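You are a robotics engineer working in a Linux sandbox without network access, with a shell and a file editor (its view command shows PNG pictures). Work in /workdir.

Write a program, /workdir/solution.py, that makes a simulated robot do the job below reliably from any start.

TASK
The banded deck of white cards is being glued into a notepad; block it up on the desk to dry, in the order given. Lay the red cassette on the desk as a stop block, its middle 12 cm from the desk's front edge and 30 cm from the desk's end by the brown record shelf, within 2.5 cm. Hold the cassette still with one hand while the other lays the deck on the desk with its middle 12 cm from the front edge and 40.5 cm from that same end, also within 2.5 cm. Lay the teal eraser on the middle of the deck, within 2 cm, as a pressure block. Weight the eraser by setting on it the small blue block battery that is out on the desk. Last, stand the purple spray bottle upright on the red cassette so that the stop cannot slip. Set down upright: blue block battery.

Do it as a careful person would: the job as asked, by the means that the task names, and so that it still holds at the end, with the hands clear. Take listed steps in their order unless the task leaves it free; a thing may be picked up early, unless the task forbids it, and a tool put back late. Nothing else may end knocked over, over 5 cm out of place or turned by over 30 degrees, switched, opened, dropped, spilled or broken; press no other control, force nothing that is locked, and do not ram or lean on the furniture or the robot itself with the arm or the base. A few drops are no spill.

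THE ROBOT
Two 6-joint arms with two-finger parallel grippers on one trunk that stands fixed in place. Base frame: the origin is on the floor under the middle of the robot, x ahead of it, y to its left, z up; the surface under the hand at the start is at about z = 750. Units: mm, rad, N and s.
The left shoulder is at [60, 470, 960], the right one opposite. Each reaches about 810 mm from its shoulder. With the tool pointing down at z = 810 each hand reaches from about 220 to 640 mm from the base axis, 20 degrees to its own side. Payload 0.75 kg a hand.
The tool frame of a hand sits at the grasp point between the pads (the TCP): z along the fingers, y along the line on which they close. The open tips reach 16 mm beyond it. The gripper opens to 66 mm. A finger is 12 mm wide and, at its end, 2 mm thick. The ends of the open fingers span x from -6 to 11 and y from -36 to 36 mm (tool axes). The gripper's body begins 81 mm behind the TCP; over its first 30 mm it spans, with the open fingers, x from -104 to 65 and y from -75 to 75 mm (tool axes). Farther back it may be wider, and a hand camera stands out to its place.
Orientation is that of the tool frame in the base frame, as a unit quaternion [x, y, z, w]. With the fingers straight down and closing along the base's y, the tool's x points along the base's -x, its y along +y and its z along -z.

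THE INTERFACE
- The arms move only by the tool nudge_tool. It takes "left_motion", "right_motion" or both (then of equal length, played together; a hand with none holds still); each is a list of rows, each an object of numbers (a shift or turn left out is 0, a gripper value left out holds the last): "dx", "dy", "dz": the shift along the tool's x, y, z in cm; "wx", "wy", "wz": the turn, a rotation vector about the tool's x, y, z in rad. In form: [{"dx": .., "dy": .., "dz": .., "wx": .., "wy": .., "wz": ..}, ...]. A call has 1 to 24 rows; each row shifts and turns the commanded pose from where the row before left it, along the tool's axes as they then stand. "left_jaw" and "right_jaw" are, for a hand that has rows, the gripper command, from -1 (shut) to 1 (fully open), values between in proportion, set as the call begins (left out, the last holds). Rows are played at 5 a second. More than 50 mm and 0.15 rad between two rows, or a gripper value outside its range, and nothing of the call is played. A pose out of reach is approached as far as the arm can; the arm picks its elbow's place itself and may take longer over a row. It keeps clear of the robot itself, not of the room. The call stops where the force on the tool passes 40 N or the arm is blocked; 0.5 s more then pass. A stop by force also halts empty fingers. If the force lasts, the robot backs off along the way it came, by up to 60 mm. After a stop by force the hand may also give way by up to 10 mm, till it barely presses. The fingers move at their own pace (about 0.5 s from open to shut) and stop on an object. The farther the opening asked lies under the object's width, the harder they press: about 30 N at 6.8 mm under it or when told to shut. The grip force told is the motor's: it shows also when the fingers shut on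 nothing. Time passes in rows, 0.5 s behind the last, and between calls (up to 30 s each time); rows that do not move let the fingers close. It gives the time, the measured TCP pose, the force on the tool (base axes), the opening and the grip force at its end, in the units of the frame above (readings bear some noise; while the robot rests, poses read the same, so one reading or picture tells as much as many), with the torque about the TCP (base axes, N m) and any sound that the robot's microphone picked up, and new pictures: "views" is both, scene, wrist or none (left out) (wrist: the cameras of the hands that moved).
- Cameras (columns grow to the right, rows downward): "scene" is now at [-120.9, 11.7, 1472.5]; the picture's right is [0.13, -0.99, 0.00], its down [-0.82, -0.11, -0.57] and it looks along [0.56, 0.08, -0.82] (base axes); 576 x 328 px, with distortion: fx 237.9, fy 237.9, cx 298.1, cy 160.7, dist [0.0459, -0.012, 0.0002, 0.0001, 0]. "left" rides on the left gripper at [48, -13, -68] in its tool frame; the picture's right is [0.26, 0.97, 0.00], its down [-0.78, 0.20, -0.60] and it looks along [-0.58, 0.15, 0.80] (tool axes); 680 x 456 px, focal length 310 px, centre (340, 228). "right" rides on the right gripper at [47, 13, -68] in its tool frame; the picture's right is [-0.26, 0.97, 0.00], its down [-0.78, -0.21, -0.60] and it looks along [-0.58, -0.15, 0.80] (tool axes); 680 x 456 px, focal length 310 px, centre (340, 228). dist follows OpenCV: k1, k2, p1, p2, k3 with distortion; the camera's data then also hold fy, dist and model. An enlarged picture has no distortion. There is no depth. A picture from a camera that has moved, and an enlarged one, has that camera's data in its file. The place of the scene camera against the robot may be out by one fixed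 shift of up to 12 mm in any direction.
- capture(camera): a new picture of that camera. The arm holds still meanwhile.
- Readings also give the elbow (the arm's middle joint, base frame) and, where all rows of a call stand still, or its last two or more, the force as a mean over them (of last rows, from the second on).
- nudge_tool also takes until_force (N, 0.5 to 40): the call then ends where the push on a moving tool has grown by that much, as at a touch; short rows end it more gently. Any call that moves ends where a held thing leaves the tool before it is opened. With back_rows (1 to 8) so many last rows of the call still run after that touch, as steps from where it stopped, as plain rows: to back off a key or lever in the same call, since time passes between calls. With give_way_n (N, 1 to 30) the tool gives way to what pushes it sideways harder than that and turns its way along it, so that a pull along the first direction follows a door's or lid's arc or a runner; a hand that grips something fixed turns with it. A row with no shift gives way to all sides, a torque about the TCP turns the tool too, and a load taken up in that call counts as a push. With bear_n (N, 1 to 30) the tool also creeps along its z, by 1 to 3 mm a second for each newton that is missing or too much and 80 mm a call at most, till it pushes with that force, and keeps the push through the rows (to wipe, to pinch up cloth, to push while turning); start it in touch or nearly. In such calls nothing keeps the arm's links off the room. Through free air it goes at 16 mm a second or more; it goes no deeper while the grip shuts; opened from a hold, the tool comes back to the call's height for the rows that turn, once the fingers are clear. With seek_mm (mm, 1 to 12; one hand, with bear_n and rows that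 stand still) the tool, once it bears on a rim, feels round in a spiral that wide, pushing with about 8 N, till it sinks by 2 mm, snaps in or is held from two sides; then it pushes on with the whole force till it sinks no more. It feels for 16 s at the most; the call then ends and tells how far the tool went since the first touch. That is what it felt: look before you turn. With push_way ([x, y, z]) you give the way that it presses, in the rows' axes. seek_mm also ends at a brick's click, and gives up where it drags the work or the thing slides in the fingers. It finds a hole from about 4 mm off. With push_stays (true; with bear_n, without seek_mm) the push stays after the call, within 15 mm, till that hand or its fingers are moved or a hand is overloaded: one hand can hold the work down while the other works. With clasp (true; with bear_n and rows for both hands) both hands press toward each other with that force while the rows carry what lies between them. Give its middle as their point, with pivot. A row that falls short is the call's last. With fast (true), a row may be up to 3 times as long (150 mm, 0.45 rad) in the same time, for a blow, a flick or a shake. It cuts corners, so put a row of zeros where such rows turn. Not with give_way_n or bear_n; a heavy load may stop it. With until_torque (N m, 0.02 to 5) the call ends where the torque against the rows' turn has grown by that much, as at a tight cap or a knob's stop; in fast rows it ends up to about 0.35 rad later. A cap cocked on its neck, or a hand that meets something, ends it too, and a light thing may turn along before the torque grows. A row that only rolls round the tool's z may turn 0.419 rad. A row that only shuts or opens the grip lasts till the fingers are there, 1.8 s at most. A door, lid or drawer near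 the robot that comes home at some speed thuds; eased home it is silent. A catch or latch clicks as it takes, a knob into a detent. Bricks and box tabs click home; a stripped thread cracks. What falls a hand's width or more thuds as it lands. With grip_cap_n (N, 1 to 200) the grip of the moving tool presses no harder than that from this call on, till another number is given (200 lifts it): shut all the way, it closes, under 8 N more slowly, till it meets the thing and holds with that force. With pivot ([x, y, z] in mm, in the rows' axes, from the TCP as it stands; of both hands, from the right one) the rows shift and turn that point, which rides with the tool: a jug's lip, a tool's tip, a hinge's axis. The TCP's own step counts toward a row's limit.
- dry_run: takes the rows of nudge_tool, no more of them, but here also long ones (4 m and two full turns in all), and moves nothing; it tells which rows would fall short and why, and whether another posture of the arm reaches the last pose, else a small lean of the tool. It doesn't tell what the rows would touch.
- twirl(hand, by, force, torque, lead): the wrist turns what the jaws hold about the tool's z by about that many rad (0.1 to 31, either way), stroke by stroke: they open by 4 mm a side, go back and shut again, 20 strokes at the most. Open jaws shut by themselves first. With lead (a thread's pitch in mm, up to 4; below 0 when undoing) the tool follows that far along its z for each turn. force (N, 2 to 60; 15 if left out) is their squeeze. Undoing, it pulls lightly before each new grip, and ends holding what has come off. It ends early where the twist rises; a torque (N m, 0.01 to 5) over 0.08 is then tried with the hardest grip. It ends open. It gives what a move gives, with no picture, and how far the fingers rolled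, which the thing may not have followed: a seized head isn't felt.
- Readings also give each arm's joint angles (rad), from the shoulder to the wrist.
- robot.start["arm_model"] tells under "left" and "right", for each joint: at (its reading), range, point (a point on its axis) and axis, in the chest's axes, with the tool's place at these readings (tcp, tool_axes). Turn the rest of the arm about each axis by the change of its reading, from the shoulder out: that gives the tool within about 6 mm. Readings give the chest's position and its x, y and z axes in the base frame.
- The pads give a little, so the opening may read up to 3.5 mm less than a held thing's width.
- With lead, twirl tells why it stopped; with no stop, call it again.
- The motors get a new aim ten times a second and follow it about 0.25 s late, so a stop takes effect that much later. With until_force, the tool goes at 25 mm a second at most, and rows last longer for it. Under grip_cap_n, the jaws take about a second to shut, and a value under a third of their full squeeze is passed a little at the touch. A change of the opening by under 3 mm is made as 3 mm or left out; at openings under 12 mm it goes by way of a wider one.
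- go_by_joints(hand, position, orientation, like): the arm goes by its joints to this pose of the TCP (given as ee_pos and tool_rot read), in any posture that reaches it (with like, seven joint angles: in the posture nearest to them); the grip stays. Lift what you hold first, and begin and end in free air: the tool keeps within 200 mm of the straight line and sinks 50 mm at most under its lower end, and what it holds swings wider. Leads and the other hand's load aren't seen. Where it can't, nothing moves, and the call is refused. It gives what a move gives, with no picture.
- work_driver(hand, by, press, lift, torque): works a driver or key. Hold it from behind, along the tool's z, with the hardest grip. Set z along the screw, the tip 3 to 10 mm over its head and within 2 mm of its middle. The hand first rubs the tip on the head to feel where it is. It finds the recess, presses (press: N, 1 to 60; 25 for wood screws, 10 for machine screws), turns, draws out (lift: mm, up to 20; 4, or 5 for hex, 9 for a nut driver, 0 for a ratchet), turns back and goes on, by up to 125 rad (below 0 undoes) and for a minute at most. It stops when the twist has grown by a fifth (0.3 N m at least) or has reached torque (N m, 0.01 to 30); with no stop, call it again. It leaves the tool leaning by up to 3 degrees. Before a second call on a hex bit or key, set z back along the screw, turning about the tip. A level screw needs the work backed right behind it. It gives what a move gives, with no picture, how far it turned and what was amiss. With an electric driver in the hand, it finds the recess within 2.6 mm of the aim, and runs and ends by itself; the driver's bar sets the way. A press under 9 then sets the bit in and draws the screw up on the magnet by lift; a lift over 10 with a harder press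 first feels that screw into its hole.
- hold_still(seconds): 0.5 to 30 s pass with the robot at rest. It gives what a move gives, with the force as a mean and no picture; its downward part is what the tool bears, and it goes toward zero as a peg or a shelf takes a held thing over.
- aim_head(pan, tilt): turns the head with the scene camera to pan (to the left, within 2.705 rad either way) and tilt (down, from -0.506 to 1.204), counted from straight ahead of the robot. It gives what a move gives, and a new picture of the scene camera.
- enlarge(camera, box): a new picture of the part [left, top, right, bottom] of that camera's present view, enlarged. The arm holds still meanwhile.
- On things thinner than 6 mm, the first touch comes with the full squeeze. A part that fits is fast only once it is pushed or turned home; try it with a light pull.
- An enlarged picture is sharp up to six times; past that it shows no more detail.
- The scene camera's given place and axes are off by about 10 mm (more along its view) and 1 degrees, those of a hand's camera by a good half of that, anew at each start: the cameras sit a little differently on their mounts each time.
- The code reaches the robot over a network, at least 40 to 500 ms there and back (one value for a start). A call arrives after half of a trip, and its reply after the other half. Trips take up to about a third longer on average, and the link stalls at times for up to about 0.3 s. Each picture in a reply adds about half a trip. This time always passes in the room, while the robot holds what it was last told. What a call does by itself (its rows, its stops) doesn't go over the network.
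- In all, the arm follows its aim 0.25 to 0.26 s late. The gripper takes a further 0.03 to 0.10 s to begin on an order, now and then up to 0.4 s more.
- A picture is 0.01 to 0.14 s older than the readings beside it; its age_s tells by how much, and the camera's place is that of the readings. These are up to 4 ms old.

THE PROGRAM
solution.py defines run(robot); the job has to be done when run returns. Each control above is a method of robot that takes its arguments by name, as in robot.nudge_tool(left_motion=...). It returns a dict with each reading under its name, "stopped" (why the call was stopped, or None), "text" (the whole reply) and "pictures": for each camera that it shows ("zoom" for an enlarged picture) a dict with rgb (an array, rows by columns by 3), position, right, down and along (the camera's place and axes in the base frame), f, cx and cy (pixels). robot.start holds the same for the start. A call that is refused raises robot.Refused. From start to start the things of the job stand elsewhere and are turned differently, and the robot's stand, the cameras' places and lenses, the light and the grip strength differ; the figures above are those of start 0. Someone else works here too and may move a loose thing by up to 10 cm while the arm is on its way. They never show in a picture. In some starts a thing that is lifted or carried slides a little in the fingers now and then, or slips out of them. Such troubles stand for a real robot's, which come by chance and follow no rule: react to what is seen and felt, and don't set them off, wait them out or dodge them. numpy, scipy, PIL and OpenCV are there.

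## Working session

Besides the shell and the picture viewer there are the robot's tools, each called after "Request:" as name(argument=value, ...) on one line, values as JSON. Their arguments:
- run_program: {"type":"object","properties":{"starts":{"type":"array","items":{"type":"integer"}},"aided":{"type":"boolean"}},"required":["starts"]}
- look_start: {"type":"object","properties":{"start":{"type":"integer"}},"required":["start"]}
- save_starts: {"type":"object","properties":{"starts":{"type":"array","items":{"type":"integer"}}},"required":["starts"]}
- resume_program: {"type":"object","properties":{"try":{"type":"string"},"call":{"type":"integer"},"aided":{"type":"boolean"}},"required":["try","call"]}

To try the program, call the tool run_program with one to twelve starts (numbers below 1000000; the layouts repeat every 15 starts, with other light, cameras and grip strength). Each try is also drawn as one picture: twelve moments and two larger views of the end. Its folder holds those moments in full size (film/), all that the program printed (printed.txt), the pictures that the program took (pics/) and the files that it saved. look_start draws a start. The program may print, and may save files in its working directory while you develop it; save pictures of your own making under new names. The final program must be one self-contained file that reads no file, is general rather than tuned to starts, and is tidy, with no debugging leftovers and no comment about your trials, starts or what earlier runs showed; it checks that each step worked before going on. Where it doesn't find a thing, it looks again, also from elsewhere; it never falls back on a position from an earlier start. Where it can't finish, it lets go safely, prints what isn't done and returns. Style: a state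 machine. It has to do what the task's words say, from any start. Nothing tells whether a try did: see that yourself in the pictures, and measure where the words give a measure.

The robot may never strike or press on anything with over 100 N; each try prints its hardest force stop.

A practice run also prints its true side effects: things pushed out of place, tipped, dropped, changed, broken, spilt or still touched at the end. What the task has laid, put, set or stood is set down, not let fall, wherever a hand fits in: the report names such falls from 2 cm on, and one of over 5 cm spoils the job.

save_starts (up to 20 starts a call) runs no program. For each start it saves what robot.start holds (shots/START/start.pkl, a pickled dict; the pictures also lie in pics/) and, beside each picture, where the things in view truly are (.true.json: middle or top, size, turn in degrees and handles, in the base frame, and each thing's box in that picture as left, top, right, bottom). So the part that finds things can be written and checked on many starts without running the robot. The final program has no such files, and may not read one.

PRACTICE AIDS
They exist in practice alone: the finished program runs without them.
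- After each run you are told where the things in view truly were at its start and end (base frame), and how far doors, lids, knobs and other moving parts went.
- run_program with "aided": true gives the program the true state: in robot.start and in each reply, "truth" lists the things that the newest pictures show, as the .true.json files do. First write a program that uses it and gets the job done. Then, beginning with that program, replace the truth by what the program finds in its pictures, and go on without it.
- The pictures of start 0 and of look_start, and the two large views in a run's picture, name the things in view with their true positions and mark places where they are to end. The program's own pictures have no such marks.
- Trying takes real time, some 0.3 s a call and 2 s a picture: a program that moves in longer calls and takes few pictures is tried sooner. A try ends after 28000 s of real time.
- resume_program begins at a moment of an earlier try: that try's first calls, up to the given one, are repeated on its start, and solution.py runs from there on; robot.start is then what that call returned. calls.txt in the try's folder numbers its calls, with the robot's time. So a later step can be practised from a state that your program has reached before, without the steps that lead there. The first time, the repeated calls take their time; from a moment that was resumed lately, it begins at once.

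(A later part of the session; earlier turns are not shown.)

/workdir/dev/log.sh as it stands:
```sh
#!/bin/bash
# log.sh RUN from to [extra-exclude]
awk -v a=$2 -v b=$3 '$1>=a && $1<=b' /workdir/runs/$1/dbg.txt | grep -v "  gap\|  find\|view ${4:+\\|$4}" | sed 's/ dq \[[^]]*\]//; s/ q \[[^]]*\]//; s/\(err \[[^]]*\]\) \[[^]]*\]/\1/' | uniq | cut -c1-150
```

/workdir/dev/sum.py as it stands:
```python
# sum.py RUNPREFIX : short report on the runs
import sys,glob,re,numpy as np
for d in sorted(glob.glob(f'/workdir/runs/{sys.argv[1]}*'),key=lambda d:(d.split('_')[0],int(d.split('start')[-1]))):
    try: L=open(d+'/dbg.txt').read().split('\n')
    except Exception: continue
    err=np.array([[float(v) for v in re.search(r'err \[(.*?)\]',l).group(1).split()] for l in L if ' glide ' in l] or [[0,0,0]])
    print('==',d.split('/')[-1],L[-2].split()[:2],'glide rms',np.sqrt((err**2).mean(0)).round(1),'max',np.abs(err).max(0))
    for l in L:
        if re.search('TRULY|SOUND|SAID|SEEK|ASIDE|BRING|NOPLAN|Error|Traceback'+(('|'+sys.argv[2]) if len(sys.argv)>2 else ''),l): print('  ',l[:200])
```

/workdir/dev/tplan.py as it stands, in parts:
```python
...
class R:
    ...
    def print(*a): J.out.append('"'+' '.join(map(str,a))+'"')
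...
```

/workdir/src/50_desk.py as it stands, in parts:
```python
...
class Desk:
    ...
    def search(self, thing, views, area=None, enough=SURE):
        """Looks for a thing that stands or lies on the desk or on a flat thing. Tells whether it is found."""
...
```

Request:
run_program(starts=[31,33,35,39,41,44], aided=true)

```text
start 31: the program ran to its end; ended at 716 s after 329 calls; force stops 0; side effects: none; picture: runs/015_start31/film.png
truly, at the start (base frame, mm): cassette middle [404.0, 250.0, 755.0], turned -90.0 degrees; desk front top [445.0, -650.0, 750.0], turned -90.0 degrees; banded card deck middle [423.0, -129.0, 755.0], turned -90.0 degrees; eraser middle [540.0, -113.0, 756.0], turned -90.0 degrees; block battery middle [555.0, 55.0, 774.0], turned -166.0 degrees; desk cleaner bottle middle [568.0, 208.0, 862.0], turned 117.0 degrees; desk cleaner bottle trigger middle [582.0, 181.0, 930.0], turned to -0.0 degrees (shut 0.0, open 20.0); card reader middle [685.0, -50.0, 763.0], turned -90.0 degrees; memory card middle [656.0, 41.0, 751.0], turned -80.0 degrees
truly, at the end (base frame, mm): cassette middle [419.0, 98.0, 755.0], turned -90.0 degrees; desk front top [445.0, -650.0, 750.0], turned -90.0 degrees; banded card deck middle [409.0, -10.0, 755.0], turned -90.0 degrees; eraser middle [409.0, -7.0, 767.0], turned -87.0 degrees; block battery middle [409.0, -8.0, 797.0], turned 92.0 degrees; desk cleaner bottle middle [423.0, 88.0, 872.0], turned 90.0 degrees
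truly, parts that move: desk cleaner bottle trigger turns from 0 (shut) to 20 (open) degrees: -0 at the start, -0 to -0 on the way, -0 at the end; tape rewind key slides from 0 (shut) to 2 (open) mm: -0 at the start, -0 to -0 on the way, -0 at the end; top drawer unit drawer slides from 0 (shut) to 455 (open) mm: 0 at the start, 0 to 0 on the way, 0 at the end; tape play key slides from 0 (shut) to 2 (open) mm: -0 at the start, -0 to -0 on the way, -0 at the end; pitch wheel turns from -40 (shut) to 40 (open) degrees: -0 at the start, -0 to -0 on the way, -0 at the end; modulation wheel turns from 0 (shut) to 80 (open) degrees: -0 at the start, -0 to -0 on the way, -0 at the end; octave down button slides from 0 (shut) to 2 (open) mm: -0 at the start, -0 to -0 on the way, -0 at the end; first octave c key turns from 0 (shut) to 3 (open) degrees: -0 at the start, -0 to -0 on the way, -0 at the end
CARRY: hook
done
t 715.3 calls 329 views 109 cpu 45

start 33: the program ran to its end; ended at 751 s after 320 calls; force stops 0; side effects: none; picture: runs/015_start33/film.png
truly, at the start (base frame, mm): cassette middle [332.0, 147.0, 755.0], turned -90.0 degrees; desk front top [395.0, -700.0, 750.0], turned -90.0 degrees; banded card deck middle [304.0, -210.0, 755.0], turned -90.0 degrees; eraser middle [474.0, -163.0, 756.0], turned -90.0 degrees; block battery middle [478.0, 57.0, 774.0], turned 88.0 degrees; desk cleaner bottle middle [433.0, 228.0, 862.0], turned -48.0 degrees; desk cleaner bottle trigger middle [413.0, 251.0, 930.0], turned to -0.0 degrees (shut 0.0, open 20.0); memory card middle [616.0, 38.0, 751.0], turned -105.0 degrees; mobile phone middle [670.0, 200.0, 754.0], turned -84.0 degrees; memory card middle [606.0, -9.0, 751.0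], turned -80.0 degrees
truly, at the end (base frame, mm): cassette middle [372.0, 46.0, 755.0], turned -90.0 degrees; desk front top [395.0, -700.0, 750.0], turned -90.0 degrees; banded card deck middle [366.0, -58.0, 755.0], turned -90.0 degrees; eraser middle [370.0, -55.0, 767.0], turned -85.0 degrees; block battery middle [371.0, -55.0, 797.0], turned 93.0 degrees; desk cleaner bottle middle [370.0, 56.0, 872.0], turned -90.0 degrees; desk cleaner bottle trigger middle [370.0, 86.0, 940.0], turned to -0.0 degrees (shut 0.0, open 20.0)
truly, parts that move: desk cleaner bottle trigger turns from 0 (shut) to 20 (open) degrees: -0 at the start, -0 to -0 on the way, -0 at the end; top drawer unit drawer slides from 0 (shut) to 455 (open) mm: 0 at the start, 0 to 0 on the way, 0 at the end; tape play key slides from 0 (shut) to 2 (open) mm: -0 at the start, -0 to -0 on the way, -0 at the end; tape rewind key slides from 0 (shut) to 2 (open) mm: -0 at the start, -0 to -0 on the way, -0 at the end; tape forward key slides from 0 (shut) to 2 (open) mm: -0 at the start, -0 to -0 on the way, -0 at the end; tape stop key slides from 0 (shut) to 2 (open) mm: -0 at the start, -0 to -0 on the way, -0 at the end; tape eject key slides from 0 (shut) to 2 (open) mm: -0 at the start, -0 to -0 on the way, -0 at the end; pitch wheel turns from -40 (shut) to 40 (open) degrees: -0 at the start, -0 to -0 on the way, -0 at the end
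CARRY: hook
done
t 750.5 calls 320 views 109 cpu 48

start 35: the program ran to its end; ended at 861 s after 404 calls; force stops 1, the hardest at 40 N; side effects: none; picture: runs/015_start35/film.png
truly, at the start (base frame, mm): cassette middle [324.0, 165.0, 755.0], turned -90.0 degrees; desk front top [395.0, -650.0, 750.0], turned -90.0 degrees; banded card deck middle [328.0, -118.0, 755.0], turned -90.0 degrees; eraser middle [462.0, -76.0, 756.0], turned -90.0 degrees; block battery middle [476.0, 31.0, 774.0], turned -73.0 degrees; desk cleaner bottle middle [442.0, 197.0, 862.0], turned -178.0 degrees; crumpled paper ball middle [601.0, 341.0, 770.0], turned -90.0 degrees; memory card middle [616.0, 88.0, 751.0], turned -105.0 degrees
truly, at the end (base frame, mm): cassette middle [369.0, 94.0, 755.0], turned -89.0 degrees; desk front top [395.0, -650.0, 750.0], turned -90.0 degrees; banded card deck middle [367.0, -11.0, 755.0], turned -90.0 degrees; eraser middle [369.0, -7.0, 767.0], turned -90.0 degrees; block battery middle [369.0, -6.0, 797.0], turned 91.0 degrees; desk cleaner bottle middle [368.0, 104.0, 872.0], turned -90.0 degrees; desk cleaner bottle trigger middle [368.0, 135.0, 940.0], turned to -0.0 degrees (shut 0.0, open 20.0)
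truly, parts that move: desk cleaner bottle trigger turns from 0 (shut) to 20 (open) degrees: -0 at the start, -0 to -0 on the way, -0 at the end; tape rewind key slides from 0 (shut) to 2 (open) mm: -0 at the start, -0 to -0 on the way, -0 at the end; tape play key slides from 0 (shut) to 2 (open) mm: -0 at the start, -0 to -0 on the way, -0 at the end; top drawer unit drawer slides from 0 (shut) to 455 (open) mm: 0 at the start, 0 to 0 on the way, 0 at the end; pitch wheel turns from -40 (shut) to 40 (open) degrees: -0 at the start, -0 to -0 on the way, -0 at the end; tape forward key slides from 0 (shut) to 2 (open) mm: -0 at the start, -0 to -0 on the way, -0 at the end; tape stop key slides from 0 (shut) to 2 (open) mm: -0 at the start, -0 to -0 on the way, -0 at the end; octave down button slides from 0 (shut) to 2 (open) mm: -0 at the start, -0 to -0 on the way, -0 at the end
CARRY: stopped in row 10 (left hand): the held thing left the tool; the commanded pose is now the measured one
GRASP: stopped in row 4 (left hand): the force on the tool passed its limit at 40 N (the readings are from after the stop); the commanded pose is now the measured one
CARRY: out of reach for the left hand
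RECOVER: no free way for the left hand
done
t 860.6 calls 404 views 126 cpu 67

start 39: the program ran to its end; ended at 756 s after 330 calls; force stops 0; side effects: none; picture: runs/015_start39/film.png
truly, at the start (base frame, mm): cassette middle [306.0, 110.0, 755.0], turned -90.0 degrees; desk front top [395.0, -750.0, 750.0], turned -90.0 degrees; banded card deck middle [313.0, -232.0, 755.0], turned -90.0 degrees; eraser middle [409.0, -281.0, 756.0], turned -90.0 degrees; block battery middle [476.0, -57.0, 774.0], turned -39.0 degrees; desk cleaner bottle middle [474.0, 188.0, 862.0], turned 131.0 degrees; desk cleaner bottle trigger middle [494.0, 165.0, 930.0], turned to -0.0 degrees (shut 0.0, open 20.0)
truly, at the end (base frame, mm): cassette middle [369.0, -4.0, 755.0], turned -90.0 degrees; desk front top [395.0, -750.0, 750.0], turned -90.0 degrees; banded card deck middle [366.0, -107.0, 755.0], turned -89.0 degrees; eraser middle [368.0, -104.0, 767.0], turned -89.0 degrees; block battery middle [370.0, -104.0, 797.0], turned -89.0 degrees; desk cleaner bottle middle [369.0, -14.0, 872.0], turned 89.0 degrees; desk cleaner bottle trigger middle [368.0, -45.0, 940.0], turned to -0.0 degrees (shut 0.0, open 20.0)
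truly, parts that move: desk cleaner bottle trigger turns from 0 (shut) to 20 (open) degrees: -0 at the start, -0 to -0 on the way, -0 at the end; tape rewind key slides from 0 (shut) to 2 (open) mm: -0 at the start, -0 to -0 on the way, -0 at the end; top drawer unit drawer slides from 0 (shut) to 455 (open) mm: 0 at the start, 0 to 0 on the way, 0 at the end; tape play key slides from 0 (shut) to 2 (open) mm: -0 at the start, -0 to -0 on the way, -0 at the end; microphone switch turns from -10 (shut) to 10 (open) degrees: -10 at the start, -10 to -10 on the way, -10 at the end; pitch wheel turns from -40 (shut) to 40 (open) degrees: -0 at the start, -0 to -0 on the way, -0 at the end; tape forward key slides from 0 (shut) to 2 (open) mm: -0 at the start, -0 to -0 on the way, -0 at the end; tape eject key slides from 0 (shut) to 2 (open) mm: -0 at the start, -0 to -0 on the way, -0 at the end
CARRY: hook
done
t 755.3 calls 330 views 109 cpu 53

start 41: the program ran to its end; ended at 835 s after 325 calls; force stops 0; side effects: none; picture: runs/015_start41/film.png
truly, at the start (base frame, mm): cassette middle [344.0, 79.0, 755.0], turned -90.0 degrees; desk front top [395.0, -750.0, 750.0], turned -90.0 degrees; banded card deck middle [354.0, -230.0, 755.0], turned -90.0 degrees; eraser middle [499.0, -215.0, 756.0], turned -90.0 degrees; block battery middle [499.0, 13.0, 774.0], turned -74.0 degrees; desk cleaner bottle middle [512.0, 219.0, 862.0], turned 180.0 degrees; desk cleaner bottle trigger middle [543.0, 219.0, 930.0], turned to -0.0 degrees (shut 0.0, open 20.0); memory card middle [606.0, -59.0, 751.0], turned -80.0 degrees; card reader middle [635.0, -150.0, 763.0], turned -90.0 degrees; memory card middle [616.0, -12.0, 751.0],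 turned -105.0 degrees; usb dock middle [650.0, -270.0, 764.0], turned -90.0 degrees; reader cord middle [683.0, -217.0, 754.0]; usb stick middle [605.0, -384.0, 754.0], turned -20.0 degrees
truly, at the end (base frame, mm): cassette middle [371.0, -3.0, 755.0], turned -88.0 degrees; desk front top [395.0, -750.0, 750.0], turned -90.0 degrees; banded card deck middle [372.0, -108.0, 755.0], turned -90.0 degrees; eraser middle [370.0, -108.0, 767.0], turned -90.0 degrees; block battery middle [370.0, -110.0, 797.0], turned 91.0 degrees; desk cleaner bottle middle [372.0, -7.0, 872.0], turned 92.0 degrees; desk cleaner bottle trigger middle [373.0, -38.0, 940.0], turned to -0.0 degrees (shut 0.0, open 20.0)
truly, parts that move: desk cleaner bottle trigger turns from 0 (shut) to 20 (open) degrees: -0 at the start, -0 to -0 on the way, -0 at the end; tape rewind key slides from 0 (shut) to 2 (open) mm: -0 at the start, -0 to -0 on the way, -0 at the end; tape play key slides from 0 (shut) to 2 (open) mm: -0 at the start, -0 to -0 on the way, -0 at the end; top drawer unit drawer slides from 0 (shut) to 455 (open) mm: 0 at the start, 0 to 0 on the way, 0 at the end; microphone switch turns from -10 (shut) to 10 (open) degrees: -10 at the start, -10 to -10 on the way, -10 at the end; pitch wheel turns from -40 (shut) to 40 (open) degrees: -0 at the start, -0 to -0 on the way, -0 at the end; tape eject key slides from 0 (shut) to 2 (open) mm: -0 at the start, -0 to -0 on the way, -0 at the end; tape stop key slides from 0 (shut) to 2 (open) mm: -0 at the start, -0 to -0 on the way, -0 at the end
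CARRY: hook
done
t 834.0 calls 325 views 109 cpu 48

start 44: the program ran to its end; ended at 226 s after 72 calls; force stops 0; side effects: none; picture: runs/015_start44/film.png
truly, at the start (base frame, mm): cassette middle [283.0, 110.0, 755.0], turned -90.0 degrees; desk front top [345.0, -700.0, 750.0], turned -90.0 degrees; banded card deck middle [286.0, -175.0, 755.0], turned -90.0 degrees; eraser middle [422.0, -107.0, 756.0], turned -90.0 degrees; block battery middle [449.0, 19.0, 774.0], turned 114.0 degrees; desk cleaner bottle middle [476.0, 174.0, 862.0], turned 94.0 degrees; desk cleaner bottle trigger middle [477.0, 144.0, 930.0], turned to -0.0 degrees (shut 0.0, open 20.0); card reader middle [585.0, -100.0, 763.0], turned -90.0 degrees; usb dock middle [600.0, -220.0, 764.0], turned -90.0 degrees; memory card middle [556.0, -9.0, 751.0], turned -80.0 degrees; reader cord middle [633.0, -167.0, 754.0]; usb stick middle [555.0, -334.0, 754.0], turned -20.0 degrees; memory card middle [566.0, 38.0, 751.0], turned -105.0 degrees; usb stick middle [597.0, -320.0, 754.0], turned -12.0 degrees; usb stick middle [628.0, -355.0, 754.0], turned 10.0 degrees; microphone receiver middle [569.0, -430.0, 754.0], turned -5.0 degrees
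truly, at the end (base frame, mm): cassette middle [255.0, 163.0, 755.0], turned -86.0 degrees; desk front top [345.0, -700.0, 750.0], turned -90.0 degrees; banded card deck middle [286.0, -175.0, 755.0], turned -90.0 degrees; eraser middle [422.0, -107.0, 756.0], turned -90.0 degrees; block battery middle [449.0, 19.0, 774.0], turned 114.0 degrees; desk cleaner bottle middle [476.0, 174.0, 862.0], turned 94.0 degrees; desk cleaner bottle trigger middle [477.0, 144.0, 930.0], turned to -0.0 degrees (shut 0.0, open 20.0); pitch wheel middle [555.0, -565.0, 790.0], turned to -0.0 degrees (shut -40.0, open 40.0); modulation wheel middle [555.0, -595.0, 790.0], turned to -0.0 degrees (shut 0.0, open 80.0)
truly, parts that move: desk cleaner bottle trigger turns from 0 (shut) to 20 (open) degrees: -0 at the start, -0 to -0 on the way, -0 at the end; pitch wheel turns from -40 (shut) to 40 (open) degrees: -0 at the start, -0 to -0 on the way, -0 at the end; volume slider slides from 0 (shut) to 44 (open) mm: 22 at the start, 22 to 22 on the way, 22 at the end; modulation wheel turns from 0 (shut) to 80 (open) degrees: -0 at the start, -0 to -0 on the way, -0 at the end; tape rewind key slides from 0 (shut) to 2 (open) mm: -0 at the start, -0 to -0 on the way, -0 at the end; tape play key slides from 0 (shut) to 2 (open) mm: -0 at the start, -0 to -0 on the way, -0 at the end; tape eject key slides from 0 (shut) to 2 (open) mm: -0 at the start, -0 to -0 on the way, -0 at the end; tape stop key slides from 0 (shut) to 2 (open) mm: -0 at the start, -0 to -0 on the way, -0 at the end
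not done: cassette, deck, eraser, battery, bottle
t 226.1 calls 72 views 24 cpu 28
```

```bash
cd /workdir && tail -n 62 runs/015_start44/dbg.txt | cut -c1-200; python3 dev/sum.py 015 "SAID|STOPPED|MOVED" | cut -c1-250
```

```text
 216.1 #69 NOPLAN cassette
 216.1 #69 BRING_IN cassette
 216.1 #69 APPROACH
 216.1 #69 NOPLAN cassette
 216.1 #69 NOPLAN cassette
 216.1 #69 NOPLAN cassette
 216.1 #69 NOPLAN cassette
 216.1 #69 NOPLAN cassette
 216.1 #69 BRING_IN cassette
 216.1 #69 APPROACH
 216.1 #69 NOPLAN cassette
 216.1 #69 NOPLAN cassette
 216.1 #69 NOPLAN cassette
 216.1 #69 NOPLAN cassette
 216.1 #69 NOPLAN cassette
 216.1 #69 BRING_IN cassette
 216.1 #69 APPROACH
 216.1 #69 NOPLAN cassette
 216.1 #69 NOPLAN cassette
 216.1 #69 NOPLAN cassette
 216.1 #69 NOPLAN cassette
 216.1 #69 NOPLAN cassette
 216.1 #69 BRING_IN cassette
 216.1 #69 APPROACH
 216.1 #69 NOPLAN cassette
 216.1 #69 NOPLAN cassette
 216.1 #69 NOPLAN cassette
 216.1 #69 NOPLAN cassette
 216.1 #69 NOPLAN cassette
 216.1 #69 BRING_IN cassette
 216.1 #69 APPROACH
 216.1 #69 NOPLAN cassette
 216.1 #69 NOPLAN cassette
 216.1 #69 NOPLAN cassette
 216.1 #69 NOPLAN cassette
 216.1 #69 NOPLAN cassette
 216.1 #69 BRING_IN cassette
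 216.1 #69 APPROACH
 216.1 #69 NOPLAN cassette
 216.1 #69 NOPLAN cassette
 216.1 #69 NOPLAN cassette
 216.1 #69 NOPLAN cassette
 216.1 #69 NOPLAN cassette
 216.1 #69 BRING_IN cassette
 216.1 #69 APPROACH
 216.1 #69 NOPLAN cassette
 216.1 #69 NOPLAN cassette
 216.1 #69 NOPLAN cassette
 216.1 #69 NOPLAN cassette
 216.1 #69 NOPLAN cassette
 216.1 #69 BRING_IN cassette
 216.1 #69 GIVE_UP
 219.7 #70   gap left 90.1 66.1 (284.0 139.8 857.5 y90.0 t0.5)
 221.7 #71   glide left (283.9 140.2 907.5 y90.0 t0.5) err [-0.4  1.8  1.2] [ 0.2  0.  -0.2] dq [-3. -6.  4.  2.  4. -0.] F [-1.8, 1.0, -10.0] gap 66.1
 226.1 #72   travel left (200.0 420.0 1100.0 y151.4 t0.0) err [ 0.4 -0.3 -0.5] q [ 0.35 -0.68  2.03  0.01  1.77 -0.2 ] gap 66.1
 226.1 #72 SAID not done: cassette, deck, eraser, battery, bottle
 226.1 #72 END cassette (254.1 162.8 754.2 y-85.7 t0.0) true(255.0 163.0 750 y-86 t0)
 226.1 #72 END deck (286.1 -176.7 753.2 y-90.1 t0.0) true(286.0 -175.0 750 y-90 t0)
 226.1 #72 END eraser (423.5 -108.9 753.1 y-92.3 t0.0) true(422.0 -107.0 750 y-90 t0)
 226.1 #72 END battery (453.7 20.5 753.0 y110.2 t0.0) true(449.0 19.0 750 y114 t0)
 226.1 #72 END bottle (476.8 183.0 753.0 y96.8 t0.0) true(475.3 183.5 750 y94 t0)
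 226.1 #72 SAID t 226.1 calls 72 views 24 cpu 28
== 015_start31 ['715.3', '#329'] glide rms [1.5 1.3 3.2] max [ 7.5  4.2 12.6]
    400.1 #175 SAID HOOK drops battery (413.3 -9.9 793.9 y94.9 t34.1)
    405.2 #178 SAID CARRY: hook
    421.4 #187 SEEK battery
    458.1 #199 SAID right end [60, 61, 62, 63, 64] kept [ 0.94 -0.02 -0.34] [-0.54, -0.7, -0.41, -0.67, 0.37]
    458.1 #199 PUT_ASIDE battery
    458.1 #199 NOPLAN battery
    458.1 #199 BRING_IN battery
    527.1 #230 PUT_ASIDE battery
    587.6 #256 TRULY MOVED block battery [387.0, -162.0, 776.0] -176.0 -> [387.0, -153.0, 774.0] -176.0 0
    715.3 #329 SAID done
    715.3 #329 SAID t 715.3 calls 329 views 109 cpu 45
== 015_start33 ['750.5', '#320'] glide rms [1.3 1.  2.9] max [ 4.8  3.1 12.4]
    406.8 #168 SAID HOOK drops battery (369.5 -55.6 785.4 y88.3 t34.2)
    412.3 #171 SAID CARRY: hook
    430.6 #180 SEEK battery
    467.3 #192 SAID right end [60, 61, 62, 63, 64] kept [-0.88 -0.35 -0.31] [0.2, 0.01, 0.02, -0.72, 0.47]
    467.3 #192 PUT_ASIDE battery
    467.3 #192 NOPLAN battery
    467.3 #192 BRING_IN battery
    549.8 #221 TRULY MOVED block battery [456.0, -152.0, 769.0] -179.0 -> [457.0, -146.0, 759.0] -176.0 90
    559.4 #226 PUT_ASIDE battery
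    617.2 #252 TRULY MOVED block battery [455.0, -161.0, 776.0] 4.0 -> [455.0, -153.0, 774.0] 4.0 0
    750.5 #320 SAID done
    750.5 #320 SAID t 750.5 calls 320 views 109 cpu 48
== 015_start35 ['860.6', '#404'] glide rms [1.5 1.3 3.2] max [ 6.6  4.2 15.1]
    241.4 #89 TRULY MOVED cassette [368.0, 96.0, 755.0] -90.0 -> [339.0, 146.0, 755.0] -90.0 0
    454.9 #206 STOPPED stopped in row 10 (left hand): the held thing left the tool; the commanded pose is now the measured one
    454.9 #206 SAID CARRY: stopped in row 10 (left hand): the held thing left the tool; the commanded pose is now the measured one
    472.3 #215 SEEK battery
    510.1 #228 SAID right end [66, 67, 68, 69, 70] kept [-0.12  0.99 -0.04] [-0.05, 0.03, -0.21, -0.22, 0.25]
    510.1 #228 PUT_ASIDE battery
    510.1 #228 NOPLAN battery
    510.1 #228 BRING_IN battery
    528.3 #236 STOPPED stopped in row 4 (left hand): the force on the tool passed its limit at 40 N (the readings are from after the stop); the commanded pose is now the measured one
    528.3 #236 SAID GRASP: stopped in row 4 (left hand): the force on the tool passed its limit at 40 N (the readings are from after the stop); the commanded pose is now the measured one
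    539.5 #242 PUT_ASIDE battery
    539.5 #242 NOPLAN battery
    539.5 #242 BRING_IN battery
    597.8 #273 PUT_ASIDE battery
    701.6 #320 SAID CARRY: out of reach for the left hand
    703.0 #321 SAID RECOVER: no free way for the left hand
    726.9 #335 SEEK battery
    860.6 #404 SAID done
    860.6 #404 SAID t 860.6 calls 404 views 126 cpu 67
== 015_start39 ['755.3', '#330'] glide rms [1.4 1.2 2.8] max [ 4.   3.4 14.7]
    412.9 #168 SAID HOOK drops battery (477.5 -57.7 788.0 y-35.7 t34.7)
    418.1 #171 SAID CARRY: hook
    433.4 #179 SEEK battery
    480.5 #193 SAID right end [56, 57, 58, 59, 60] kept [0.4  0.92 0.01] [-0.67, -0.01, 0.2, -0.62, 0.55]
    480.5 #193 PUT_ASIDE battery
    480.5 #193 NOPLAN battery
    480.5 #193 BRING_IN battery
    547.9 #222 PUT_ASIDE battery
    669.3 #285 SEEK battery
    755.3 #330 SAID done
    755.3 #330 SAID t 755.3 calls 330 views 109 cpu 53
== 015_start41 ['834.0', '#325'] glide rms [1.1 1.2 4.9] max [ 3.1  3.7 22.8]
    446.8 #170 SAID HOOK drops battery (371.8 -119.2 793.9 y-93.7 t34.0)
    453.0 #173 SAID CARRY: hook
    473.6 #182 SEEK battery
    518.3 #195 SAID right end [59, 60, 61, 62, 63] kept [ 0.38  0.92 -0.  ] [-0.6, -0.3, 0.34, -0.68, 0.63]
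    518.3 #195 PUT_ASIDE battery
    518.3 #195 NOPLAN battery
    518.3 #195 BRING_IN battery
    594.4 #225 PUT_ASIDE battery
    610.5 #230 PUT_ASIDE battery
    626.7 #235 PUT_ASIDE battery
    834.0 #325 SAID done
    834.0 #325 SAID t 834.0 calls 325 views 109 cpu 48
== 015_start44 ['226.1', '#72'] glide rms [2.2 1.9 2.1] max [3.7 2.4 3.2]
    211.9 #66 TRULY MOVED cassette [283.0, 110.0, 755.0] -90.0 -> [255.0, 163.0, 755.0] -86.0 0
    216.1 #69 NOPLAN cassette
    216.1 #69 NOPLAN cassette
    216.1 #69 NOPLAN cassette
    216.1 #69 NOPLAN cassette
    216.1 #69 NOPLAN cassette
    216.1 #69 BRING_IN cassette
    216.1 #69 NOPLAN cassette
    216.1 #69 NOPLAN cassette
    216.1 #69 NOPLAN cassette
    216.1 #69 NOPLAN cassette
    216.1 #69 NOPLAN cassette
    216.1 #69 BRING_IN cassette
    216.1 #69 NOPLAN cassette
    216.1 #69 NOPLAN cassette
    216.1 #69 NOPLAN cassette
    216.1 #69 NOPLAN cassette
    216.1 #69 NOPLAN cassette
    216.1 #69 BRING_IN cassette
    216.1 #69 NOPLAN cassette
    216.1 #69 NOPLAN cassette
    216.1 #69 NOPLAN cassette
    216.1 #69 NOPLAN cassette
    216.1 #69 NOPLAN cassette
    216.1 #69 BRING_IN cassette
    216.1 #69 NOPLAN cassette
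    216.1 #69 NOPLAN cassette
    216.1 #69 NOPLAN cassette
    216.1 #69 NOPLAN cassette
    216.1 #69 NOPLAN cassette
    216.1 #69 BRING_IN cassette
    216.1 #69 NOPLAN cassette
    216.1 #69 NOPLAN cassette
    216.1 #69 NOPLAN cassette
    216.1 #69 NOPLAN cassette
    216.1 #69 NOPLAN cassette
    216.1 #69 BRING_IN cassette
    216.1 #69 NOPLAN cassette
    216.1 #69 NOPLAN cassette
    216.1 #69 NOPLAN cassette
    216.1 #69 NOPLAN cassette
    216.1 #69 NOPLAN cassette
    216.1 #69 BRING_IN cassette
    216.1 #69 NOPLAN cassette
    216.1 #69 NOPLAN cassette
    216.1 #69 NOPLAN cassette
    216.1 #69 NOPLAN cassette
    216.1 #69 NOPLAN cassette
    216.1 #69 BRING_IN cassette
    216.1 #69 NOPLAN cassette
    216.1 #69 NOPLAN cassette
    216.1 #69 NOPLAN cassette
    216.1 #69 NOPLAN cassette
    216.1 #69 NOPLAN cassette
    216.1 #69 BRING_IN cassette
    216.1 #69 NOPLAN cassette
    216.1 #69 NOPLAN cassette
    216.1 #69 NOPLAN cassette
    216.1 #69 NOPLAN cassette
    216.1 #69 NOPLAN cassette
    216.1 #69 BRING_IN cassette
    216.1 #69 NOPLAN cassette
    216.1 #69 NOPLAN cassette
    216.1 #69 NOPLAN cassette
    216.1 #69 NOPLAN cassette
    216.1 #69 NOPLAN cassette
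    216.1 #69 BRING_IN cassette
    226.1 #72 SAID not done: cassette, deck, eraser, battery, bottle
    226.1 #72 SAID t 226.1 calls 72 views 24 cpu 28
```

```bash
cd /workdir && grep -n -i -A22 "def drag\|def inward" dev/src_v012/*.py | cut -c1-170; grep -l "DRAG" runs/*/dbg.txt runs/*/printed.txt; python3 dev/log.sh 2>/dev/null; dev/log.sh 015_start35 510 545 | cut -c1-220;  dev/log.sh 015_start35 680 730 | cut -c1-220
```

```text
dev/src_v012/50_desk.py:189:    def inward(self, thing):
dev/src_v012/50_desk.py-190-        """A short shift that takes a thing towards where an arm reaches well, and not into the others."""
dev/src_v012/50_desk.py-191-        angles = np.arange(16) * math.pi / 8
dev/src_v012/50_desk.py-192-        steps = shift(60 * np.cos(angles), 60 * np.sin(angles))
dev/src_v012/50_desk.py-193-        ends = apply(steps @ self.poses[thing], thing.bulk)
dev/src_v012/50_desk.py-194-        away = np.linalg.norm(np.abs(ends[..., :2].mean(1)) - (360, 180), axis=1)
dev/src_v012/50_desk.py-195-        return steps[np.argmin(away + 300 * crowding(clearance(ends, 0.0, self.solids(but=[thing])[1:]), 30))]
dev/src_v012/50_desk.py-196-
dev/src_v012/50_desk.py-197-    def free_spots(self, thing, near, attitudes, keep_free=()):
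dev/src_v012/50_desk.py-198-        """Poses on the desk, clear of the other things and of the places that the job needs."""
dev/src_v012/50_desk.py-199-        spots = block(self.front + np.arange(70, 280, 20), self.end - np.arange(80, 660, 20), [self.level])
dev/src_v012/50_desk.py-200-        needed = [solid for flat in FROM_END for solid in flat.solids(self.mark(flat))]
dev/src_v012/50_desk.py-201-        columns = spots[:, None] + block([0], [0], np.arange(5, thing.size[Z], 50))
dev/src_v012/50_desk.py-202-        room = clearance(columns, thing.size[X] / 2, [*self.solids(but=[thing])[1:], *needed, *keep_free], 120.0)
dev/src_v012/50_desk.py-203-        cost = np.linalg.norm(spots[:, :2] - near[:2], axis=1) + 800 * crowding(room, 50 + thing.size[Z] / 4)
dev/src_v012/50_desk.py-204-        best = spots[np.argsort(cost)[[0, 3, 9, 25]]]
dev/src_v012/50_desk.py-205-        return (shift(*best.T)[:, None] @ attitudes).reshape(-1, 4, 4)
--
dev/src_v012/70_job.py:160:    def drag(self):
dev/src_v012/70_job.py-161-        """Slides a low thing out from where the fingers cannot get round it."""
dev/src_v012/70_job.py-162-        thing, desk = self.errand.thing, self.desk
dev/src_v012/70_job.py-163-        arm = min(self.arms, key=lambda arm: np.linalg.norm(arm.linkage.shoulder - desk.middle(thing)))
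dev/src_v012/70_job.py-164-        if self.press_on(arm, thing):
dev/src_v012/70_job.py-165-            step = desk.inward(thing)
dev/src_v012/70_job.py-166-            arm.glide(shift(z=-2) @ step @ arm.pose, pace=5)
dev/src_v012/70_job.py-167-            desk.poses[thing] = step @ desk.poses[thing]
dev/src_v012/70_job.py-168-            self.release_hold()
dev/src_v012/70_job.py-169-            desk.measure(thing, [arm.look()])
dev/src_v012/70_job.py-170-        return State.CHOOSE
dev/src_v012/70_job.py-171-
dev/src_v012/70_job.py-172-    def grasp(self):
dev/src_v012/70_job.py-173-        self.pick_up(self.way)
dev/src_v012/70_job.py-174-        return State.CARRY
dev/src_v012/70_job.py-175-
dev/src_v012/70_job.py-176-    def carry(self):
dev/src_v012/70_job.py-177-        """Takes the thing a stage further, low over the desk, and looks at it and at where it is to go."""
dev/src_v012/70_job.py-178-        way, arm, desk = self.way, self.way.arm, self.desk
dev/src_v012/70_job.py-179-        sunk = way.height - way.thing.foot(arm.pose @ arm.load.within)
dev/src_v012/70_job.py-180-        goal = way.raised(self.goals()[way.choice]) @ np.linalg.inv(arm.load.within)
dev/src_v012/70_job.py-181-        distance, angle = np.linalg.norm((goal - arm.pose)[:2, 3]), np.linalg.norm(between(arm.pose, goal)[3:])
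dev/src_v012/70_job.py-182-        if sunk > 6:
runs/011_start31/dbg.txt
runs/011_start34/dbg.txt
runs/011_start37/dbg.txt
runs/011_start43/dbg.txt
 510.1 #228 search battery [66, 67, 68, 69, 70] True (469.5 47.9 760.0 y-21.9 t87.8) true(470.0 73.0 750 y-86 t90) sup 0.83 shown 5.00
 510.1 #228 SAID right end [66, 67, 68, 69, 70] kept [-0.12  0.99 -0.04] [-0.05, 0.03, -0.21, -0.22, 0.25]
 510.1 #228 PUT_ASIDE battery
 510.1 #228 APPROACH
 510.1 #228 NOPLAN battery
 510.1 #228 BRING_IN battery
 510.1 #228 APPROACH
 510.1 #228 PLAN battery left (466.0 70.9 768.9 y97.7 t8.7) -> (470.3 96.4 773.3 y86.6 t8.7) grip 0 
 520.4 #230   travel left (456.9 93.1 857.6 y97.7 t8.7) err [-0.4  1.7 -0.6] gap 65.5
 520.4 #231 watch 71 bott 0.74/0.68 cass 0.86/1.00 deck 0.84/0.62 eras 0.89/1.00 batt 0.80/0.86 
 521.8 #232 refit battery [72] True (471.7 45.9 759.7 y-18.2 t87.8) true(470.0 73.0 750 y-86 t90) sup 0.75 shown 1.00
 523.9 #233   glide left (464.6 61.7 816.0 y101.4 t8.7) err [ 1.1  0.4 -1.5] F [-22.8, 26.9, 1.2] gap 65.5
 525.0 #234 refit battery [73] True (470.6 46.4 759.6 y-21.7 t87.8) true(470.0 73.0 750 y-86 t90) sup 0.65 shown 1.00
 525.0 #234 refit battery [72, 73] True (471.4 46.4 759.4 y-20.3 t87.8) true(470.0 73.0 750 y-86 t90) sup 0.70 shown 2.00
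 525.0 #234 GRASP
 528.3 #236 STOPPED stopped in row 4 (left hand): the force on the tool passed its limit at 40 N (the readings are from after the stop); the commanded
 528.3 #236 SAID GRASP: stopped in row 4 (left hand): the force on the tool passed its limit at 40 N (the readings are from after the stop); the comma
 528.3 #236 RECOVER
 532.0 #238   glide left (464.7 63.7 855.2 y100.5 t8.9) err [ 0.2 -1.9  9.3] F [-0.9, 2.0, -8.0] gap 65.5
 532.0 #239 watch 74 bott 0.76/0.55 cass 0.87/1.00 deck 0.86/0.62 eras 0.89/1.00 batt 0.72/1.00 
 539.5 #241   travel left (200.0 420.0 1100.0 y151.4 t0.0) err [-2.3 -0.5  0.8] gap 65.5
 539.5 #242 watch 75 bott 0.69/1.00 cass 0.86/1.00 deck 0.86/0.62 eras 0.89/1.00 batt 0.74/1.00 
 539.5 #242 PUT_ASIDE battery
 539.5 #242 APPROACH
 539.5 #242 NOPLAN battery
 539.5 #242 BRING_IN battery
 539.5 #242 APPROACH
 539.5 #242 PLAN battery left (466.9 71.1 768.9 y98.6 t4.6) -> (330.3 278.2 774.0 y85.9 t4.6) grip 0 
 681.1 #310   glide left (357.3 306.2 816.9 y-122.7 t10.0) err [ 3.7 -1.8  1.1] F [3.6, 0.2, 6.2] gap 49.6
 682.6 #311   glide left (357.3 306.2 816.9 y-122.7 t10.0) err [-0.9 -0.4 -0.9] F [11.1, -5.6, -6.5] gap 49.6
 684.6 #312   glide left (354.3 301.5 785.4 y-122.7 t10.0) err [-0.7 -0.1  0.2] F [2.1, -0.6, 6.8] gap 49.6
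 688.7 #314   glide left (354.1 301.4 824.4 y-122.6 t10.1) err [-1.5  0.  -3.3] F [-1.1, 0.9, -10.3] gap 16.6
 689.7 #315 load battery [-0.2 -0.5 -0.6  0.   0.   0. ] (350.4 297.1 783.9 y-122.6 t0.2) true(353.0 298.0 786 y57 t0) gap 16.6
 697.0 #317   travel left (365.6 -5.0 825.2 y-89.7 t10.0) err [-46.8  62.1   1.6] gap 16.6
 698.0 #318 load battery [-0.2 -0.9 -2.3  0.   0.   0.1] (317.9 52.1 786.2 y-94.3 t0.2) true(322.0 54.0 788 y86 t0) gap 16.6
 698.0 #318 refit eraser [97] True (365.9 -8.9 760.9 y-89.9 t0.0) true(369.0 -7.0 761 y-90 t0) sup 0.76 shown 0.31
 700.6 #319   travel left (366.8 -4.1 826.9 y-89.9 t10.0) err [1.2 1.1 0.8] gap 16.6
 701.6 #320 load battery [-0.2 -1.  -2.4  0.  -0.   0.1] (367.4 -8.2 787.6 y-89.6 t0.1) true(372.0 -7.0 790 y90 t0) gap 16.6
 701.6 #320 refit eraser [98] True (365.3 -9.1 760.8 y-89.9 t0.0) true(369.0 -7.0 761 y-90 t0) sup 0.72 shown 0.26
 701.6 #320 SAID CARRY: out of reach for the left hand
 701.6 #320 RECOVER
 701.6 #320 PUT_BACK
 703.0 #321 SAID RECOVER: no free way for the left hand
 703.0 #321 RECOVER
 703.0 #321 PUT_BACK
 705.9 #323   glide left (368.6 -3.9 819.3 y-89.7 t10.0) err [-1.2  1.2 -1.3] F [-3.3, 4.2, 3.8] gap 16.6
 707.3 #324   glide left (368.6 -3.9 819.3 y-89.7 t10.0) err [-0.8  1.4 -2. ] F [-13.1, 20.0, 1.0] gap 16.6
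 708.8 #325   glide left (368.6 -3.9 819.3 y-89.7 t10.0) err [-0.8  1.3 -3.3] F [12.4, -19.1, -4.7] gap 16.6
 710.0 #326   glide left (368.6 -3.9 814.3 y-89.7 t10.0) err [-0.7  1.4 -0.7] F [4.2, -6.5, 3.3] gap 16.6
 711.9 #327   pressed left (370.8 -4.9 811.3 y-89.5 t10.7) F [2.3, -5.0, 8.9] gap 16.6
 716.5 #329   glide left (369.6 4.6 854.6 y-89.5 t10.5) err [ 3.6 -1.7  7. ] F [8.7, -14.1, -5.1] gap 49.6
 720.0 #331   glide left (372.0 12.9 911.6 y-89.3 t11.2) err [ 2.2  0.2 -1.6] F [-1.4, 0.6, -8.7] gap 65.5
 720.0 #332 watch 100 bott 0.69/0.62 cass 0.86/1.00 deck 0.84/0.64 eras 0.74/0.47 batt 0.54/1.00 DOUBT battery
 726.9 #334   travel left (200.0 420.0 1100.0 y151.4 t0.0) err [-0.4  0.5  0.8] gap 65.5
 726.9 #335 watch 101 bott 0.68/1.00 cass 0.86/1.00 deck 0.83/0.64 eras 0.73/0.47 batt 0.51/1.00 DOUBT battery
 726.9 #335 SEEK battery
```

```bash
cd /workdir && for s in 31 34 37 43; do echo == $s; grep -A24 -m1 DRAG runs/011_start$s/dbg.txt | grep -v "view\|watch" | cut -c1-190 | tail -n 12; done; grep -n -B1 -A24 "def press_on" dev/src_v012/60_handler.py | cut -c1-150 | head -8
```

```text
== 31
 554.9 #253     find battery (383.2 -19.0 772.9 y90.3 t0.0) 0.45
 554.9 #253     find battery (386.6 -32.3 781.4 y-179.8 t90.0) 0.42
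 554.9 #253     find battery (397.9 -0.7 785.9 y86.2 t90.0) 0.40
 554.9 #253     find battery (420.6 71.7 770.2 y18.0 t90.0) 0.28
 554.9 #253 search battery [81] True (554.4 47.6 748.2 y-76.1 t0.0) true(566.0 53.0 750 y108 t90) sup 0.69 shown 0.98
 557.5 #254 refit battery [82] False (554.4 47.6 748.2 y-76.1 t0.0) true(566.0 53.0 750 y108 t90) sup 0.28 shown 1.00
 557.5 #254     find battery (538.3 63.4 748.3 y13.3 t0.0) 0.28
 557.5 #254     find battery (587.8 58.9 756.4 y-70.6 t90.0) 0.60
 557.5 #254     find battery (539.4 46.6 761.2 y20.8 t90.0) 0.55
 557.5 #254 search battery [82] True (587.8 58.9 756.4 y-70.6 t90.0) true(566.0 53.0 750 y108 t90) sup 0.65 shown 1.00
 561.2 #255   glide left (550.0 63.8 806.4 y139.4 t30.0) err [ 0.6 -0.5  1.6] [-0.  -0.4  0.5] dq [ 0. -3.  2. -1. -6. -7.] F [-15.1, 16.1, 3.5] gap 66.0
 562.2 #256 refit battery [83] True (587.5 57.8 756.1 y-71.9 t90.0) true(566.0 53.0 750 y108 t90) sup 0.61 shown 1.00
== 34
 476.4 #200     find battery (370.1 -2.0 776.6 y85.4 t90.0) 0.28
 476.4 #200     find battery (381.4 30.6 775.5 y3.0 t0.0) 0.29
 476.4 #200     find battery (381.8 -2.6 784.0 y180.0 t90.0) 0.35
 476.4 #200     find battery (365.5 41.8 788.5 y-106.4 t90.0) 0.29
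 476.4 #200 search battery [62] False (419.6 -17.1 759.3 y-168.8 t90.0) true(426.0 4.0 750 y-170 t90) sup 0.65 shown 1.00
 480.1 #201   glide left (404.0 4.2 812.6 y11.2 t10.0) err [-0.8 -2.   0.4] [ 0.1 -0.1  0.4] dq [  3.   8. -17.   2.  12.  -6.] F [4.9, -5.4, 4.9] gap 65.9
 481.2 #202 refit battery [63] True (420.9 -17.0 758.7 y-169.7 t90.0) true(426.0 4.0 750 y-170 t90) sup 0.70 shown 1.00
 481.2 #202 refit battery [62, 63] True (420.9 -16.9 758.2 y-169.7 t90.0) true(426.0 4.0 750 y-170 t90) sup 0.75 shown 2.00
 483.0 #203   gap left 6 5.4 (401.5 2.7 810.6 y11.1 t9.7)
 484.8 #204   glide left (410.7 5.6 791.9 y10.3 t10.0) err [-0.2 -0.2  4.1] [-0.3  0.1  0.1] dq [  0. -11.   8.   1.  -2.  -3.] F [-5.2, 7.2, 3.6] gap 5.4
 486.3 #205   glide left (410.7 5.6 791.9 y10.3 t10.0) err [-0.6  0.5  0.6] [-0.  -0.   0.2] dq [ 0. -5.  8.  1. -3. -3.] F [-9.7, 13.2, 4.1] gap 5.4
 488.0 #206   glide left (410.7 5.6 784.9 y10.3 t10.0) err [1.7 0.8 0.3] [-0.1 -0.  -0.1] dq [-4. -1.  1.  2. -2. -3.] F [-5.9, 8.4, 3.8] gap 5.4
== 37
 416.8 #192     find battery (400.3 4.5 770.6 y88.4 t90.0) 0.42
 416.8 #192     find battery (419.3 -20.8 775.2 y72.0 t90.0) 0.46
 416.8 #192     find battery (421.6 15.6 775.2 y108.6 t0.0) 0.32
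 416.8 #192     find battery (402.1 16.1 783.7 y89.8 t90.0) 0.30
 416.8 #192     find battery (424.6 -10.3 788.2 y85.2 t90.0) 0.33
 416.8 #192     find battery (429.8 104.9 770.4 y90.2 t90.0) 0.39
 416.8 #192     find battery (459.0 86.5 774.8 y-85.3 t90.0) 0.40
 416.8 #192 search battery [63] True (464.0 109.7 751.0 y106.6 t0.0) true(463.0 113.0 750 y1 t90) sup 0.72 shown 1.00
 416.8 #192 APPROACH
 416.8 #192 PLAN battery left (457.6 107.8 787.7 y16.6 t20.0) -> (412.2 -6.1 812.0 y0.2 t20.0) grip 1 
 419.6 #193   gap left 66.0 65.9 (471.3 121.4 887.4 y64.0 t10.1)
 422.6 #194   travel left (461.3 108.9 879.6 y16.6 t20.0) err [ 0.1  1.2 -0.9] q [ 0.83  0.63  1.28 -0.32  1.1  -1.84] gap 65.9
== 43
 435.1 #185     find battery (328.7 -43.9 774.1 y-119.0 t90.0) 0.51
 435.1 #185     find battery (328.4 -7.4 773.0 y87.7 t0.0) 0.29
 435.1 #185     find battery (331.2 -33.7 781.5 y-89.5 t90.0) 0.48
 435.1 #185     find battery (325.4 -27.0 786.1 y-143.0 t90.0) 0.38
 435.1 #185     find battery (341.0 86.1 760.7 y84.9 t0.0) 0.33
 435.1 #185     find battery (339.9 70.7 773.6 y169.6 t90.0) 0.39
 435.1 #185 search battery [58] True (376.7 -2.3 759.4 y162.3 t90.0) true(383.0 18.0 750 y-18 t90) sup 0.66 shown 1.00
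 435.1 #185 PUT_ASIDE battery
 435.1 #185 APPROACH
 435.1 #185 PLAN battery left (387.6 32.1 766.8 y-107.7 t30.0) -> (438.9 30.3 787.1 y162.3 t60.0) grip 1 
 438.5 #186   gap left 66.0 66.0 (372.2 67.2 861.2 y101.8 t9.5)
 446.3 #188   travel left (391.3 43.7 858.0 y-107.7 t30.0) err [ 1.  -0.1 -1.4] q [0.79 0.64 1.42 0.47 0.93 1.7 ] gap 66.0
293-
294:    def press_on(self, arm, thing, keep_free=()):
295-        """Holds a low thing down with two fingertips, the hand clear of the given solids. Tells whether it does."""
296-        desk, pose = self.desk, self.desk.poses[thing]
297-        grip = pressing_grip(thing, pose)
298-        costs = grasp_costs(arm, thing, pose, grip, grip.way_in, desk.solids(but=[thing]))
299-        costs += 7 * crowding(clearance(*arm.balls(arm.angles(pose @ grip.tools)[0], grip.opening), keep_free), 60)
300-        if costs.min() == np.inf:
```

```bash
cd /workdir && grep -H "TRULY MOVED" runs/0{07,08,09,10,11,13,14,15}*/dbg.txt | python3 -c "
import sys,re,numpy as np
for l in sys.stdin:
    m=re.search(r'runs/(\S+)/dbg.txt: *(\S+) .*MOVED (.*) \[(.*)\] (\S+) -> \[(.*)\] (\S+) (\S+)',l)
    a,b=eval(m[4]),eval(m[6])
    if a[2]==b[2] and int(m[8])==0 and np.hypot(a[0]-b[0],a[1]-b[1])>20: print(m[1],m[2],m[3],a,m[5],b,m[7],round(np.hypot(a[0]-b[0],a[1]-b[1])))
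"; ls -d runs/0{07,08,09,10,11,13,14,15}* | wc -l; time python3 dev/tplan.py 1 7 0,6,13,14 | cut -c1-200
```

```text
007_start13 167.9 cassette (268.0, 158.0, 755.0) -92.0 (245.0, 159.0, 755.0) -95.0 23
007_start13 170.6 cassette (245.0, 159.0, 755.0) -95.0 (269.0, 159.0, 755.0) -93.0 24
007_start3 301.2 eraser (474.0, -163.0, 756.0) -90.0 (420.0, -213.0, 756.0) -87.0 74
008_start7 155.2 cassette (430.0, 174.0, 755.0) -90.0 (398.0, 268.0, 755.0) -88.0 99
009_start12 179.9 cassette (325.0, 110.0, 755.0) -90.0 (377.0, 44.0, 755.0) -92.0 84
010_start12 452.2 eraser (459.0, -167.0, 756.0) -93.0 (399.0, -199.0, 756.0) -90.0 68
014_start31 249.5 banded card deck (423.0, -129.0, 755.0) -90.0 (445.0, -223.0, 755.0) -89.0 97
014_start37 177.6 cassette (430.0, 174.0, 755.0) -90.0 (432.0, 266.0, 755.0) -91.0 92
015_start35 241.4 cassette (368.0, 96.0, 755.0) -90.0 (339.0, 146.0, 755.0) -90.0 58
015_start44 211.9 cassette (283.0, 110.0, 755.0) -90.0 (255.0, 163.0, 755.0) -86.0 60
40
0 bottle(446 136 y32) cass:l0 0° | hold 30° | deck:r0 0° | eras:r0 0° | batt:r0 20° | bott:l0 0° | "done" 2s
6 bottle(354 233 y-70) cass:l0 20° | hold 20° | deck:r0 0° | eras:r0 0° | batt:r0 20° | bott:l0 10° | "done" 2s
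13 cassette(284 207 y-76) cass:l1 20° | hold 20° | deck:r0 0° | eras:r0 0° | batt:l0 10° | bott:l0 0° | "done" 3s
14 battery(388 67 y130) cass:l1 10° | hold 40° | deck:r1 0° | eras:r0 0° | batt:l1 10° | bott:l0 0° | "done" 2s
real	0m9.765s
user	0m9.568s
sys	0m0.263s
```

```bash
cd /workdir && cat > /tmp/c.py <<'E'
import pickle,glob,numpy as np
np.set_printoptions(suppress=True,linewidth=200)
A=[]
for p in sorted(glob.glob('/workdir/runs/01[0145]_start*/log.pkl')):
    L=pickle.load(open(p,'rb')); R=[]
    for name,kw,o in L['nudges']:
        for h in('left','right'):
            if h+'_motion' in kw and any(kw[h+'_motion']) and 'bear_n' not in kw:
                R.append((o[h+'_joint angles'][3],np.linalg.norm(o[h+'_ft_force']),h=='left'))
                if o['stopped'] and 'force' in o['stopped']: print('  stop',h,o[h+'_joint angles'],o[h+'_ee_pos'],o[h+'_ft_force'],o['text'][:300].replace('\n',' '))
    R=np.array(R); A.append(R); i=R[:,1].argmax()
    print(p.split('/')[-2],'max F %.0f at q3 %.2f'%(R[i,1],R[i,0]),'min q3 %.2f'%R[:,0].min())
A=np.vstack(A)
for a,b in zip((0,.7,.8,.9,1,1.1,1.2,1.4,1.8),(.7,.8,.9,1,1.1,1.2,1.4,1.8,3)):
    F=A[(A[:,0]>=a)&(A[:,0]<b),1]
    if len(F): print(a,b,len(F),np.percentile(F,[50,90,99,100]).round())
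E
python3 /tmp/c.py
```

```text
010_start12 max F 32 at q3 0.80 min q3 0.72
010_start18 max F 37 at q3 0.81 min q3 0.69
010_start21 max F 34 at q3 0.71 min q3 0.71
010_start23 max F 32 at q3 0.57 min q3 0.57
010_start24 max F 35 at q3 0.72 min q3 0.67
010_start25 max F 34 at q3 0.85 min q3 0.73
010_start26 max F 29 at q3 0.84 min q3 0.81
010_start29 max F 34 at q3 0.74 min q3 0.69
011_start30 max F 32 at q3 0.76 min q3 0.74
011_start31 max F 31 at q3 0.57 min q3 0.53
011_start34 max F 34 at q3 0.91 min q3 0.58
011_start36 max F 32 at q3 0.92 min q3 0.72
011_start37 max F 32 at q3 0.71 min q3 0.64
011_start43 max F 30 at q3 0.90 min q3 0.84
014_start30 max F 35 at q3 0.74 min q3 0.74
014_start31 max F 29 at q3 0.99 min q3 0.72
014_start37 max F 33 at q3 0.72 min q3 0.68
014_start38 max F 31 at q3 0.98 min q3 0.57
014_start40 max F 31 at q3 0.83 min q3 0.68Traceback (most recent call last):
  File "/tmp/c.py", line 10, in <module>
    if o['stopped'] and 'force' in o['stopped']: print('  stop',h,o[h+'_joint angles'],o[h+'_ee_pos'],o[h+'_ft_force'],o['text'][:300].replace('\n',' '))
                                                                                                                       ~^^^^^^^^
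KeyError: 'text'
```

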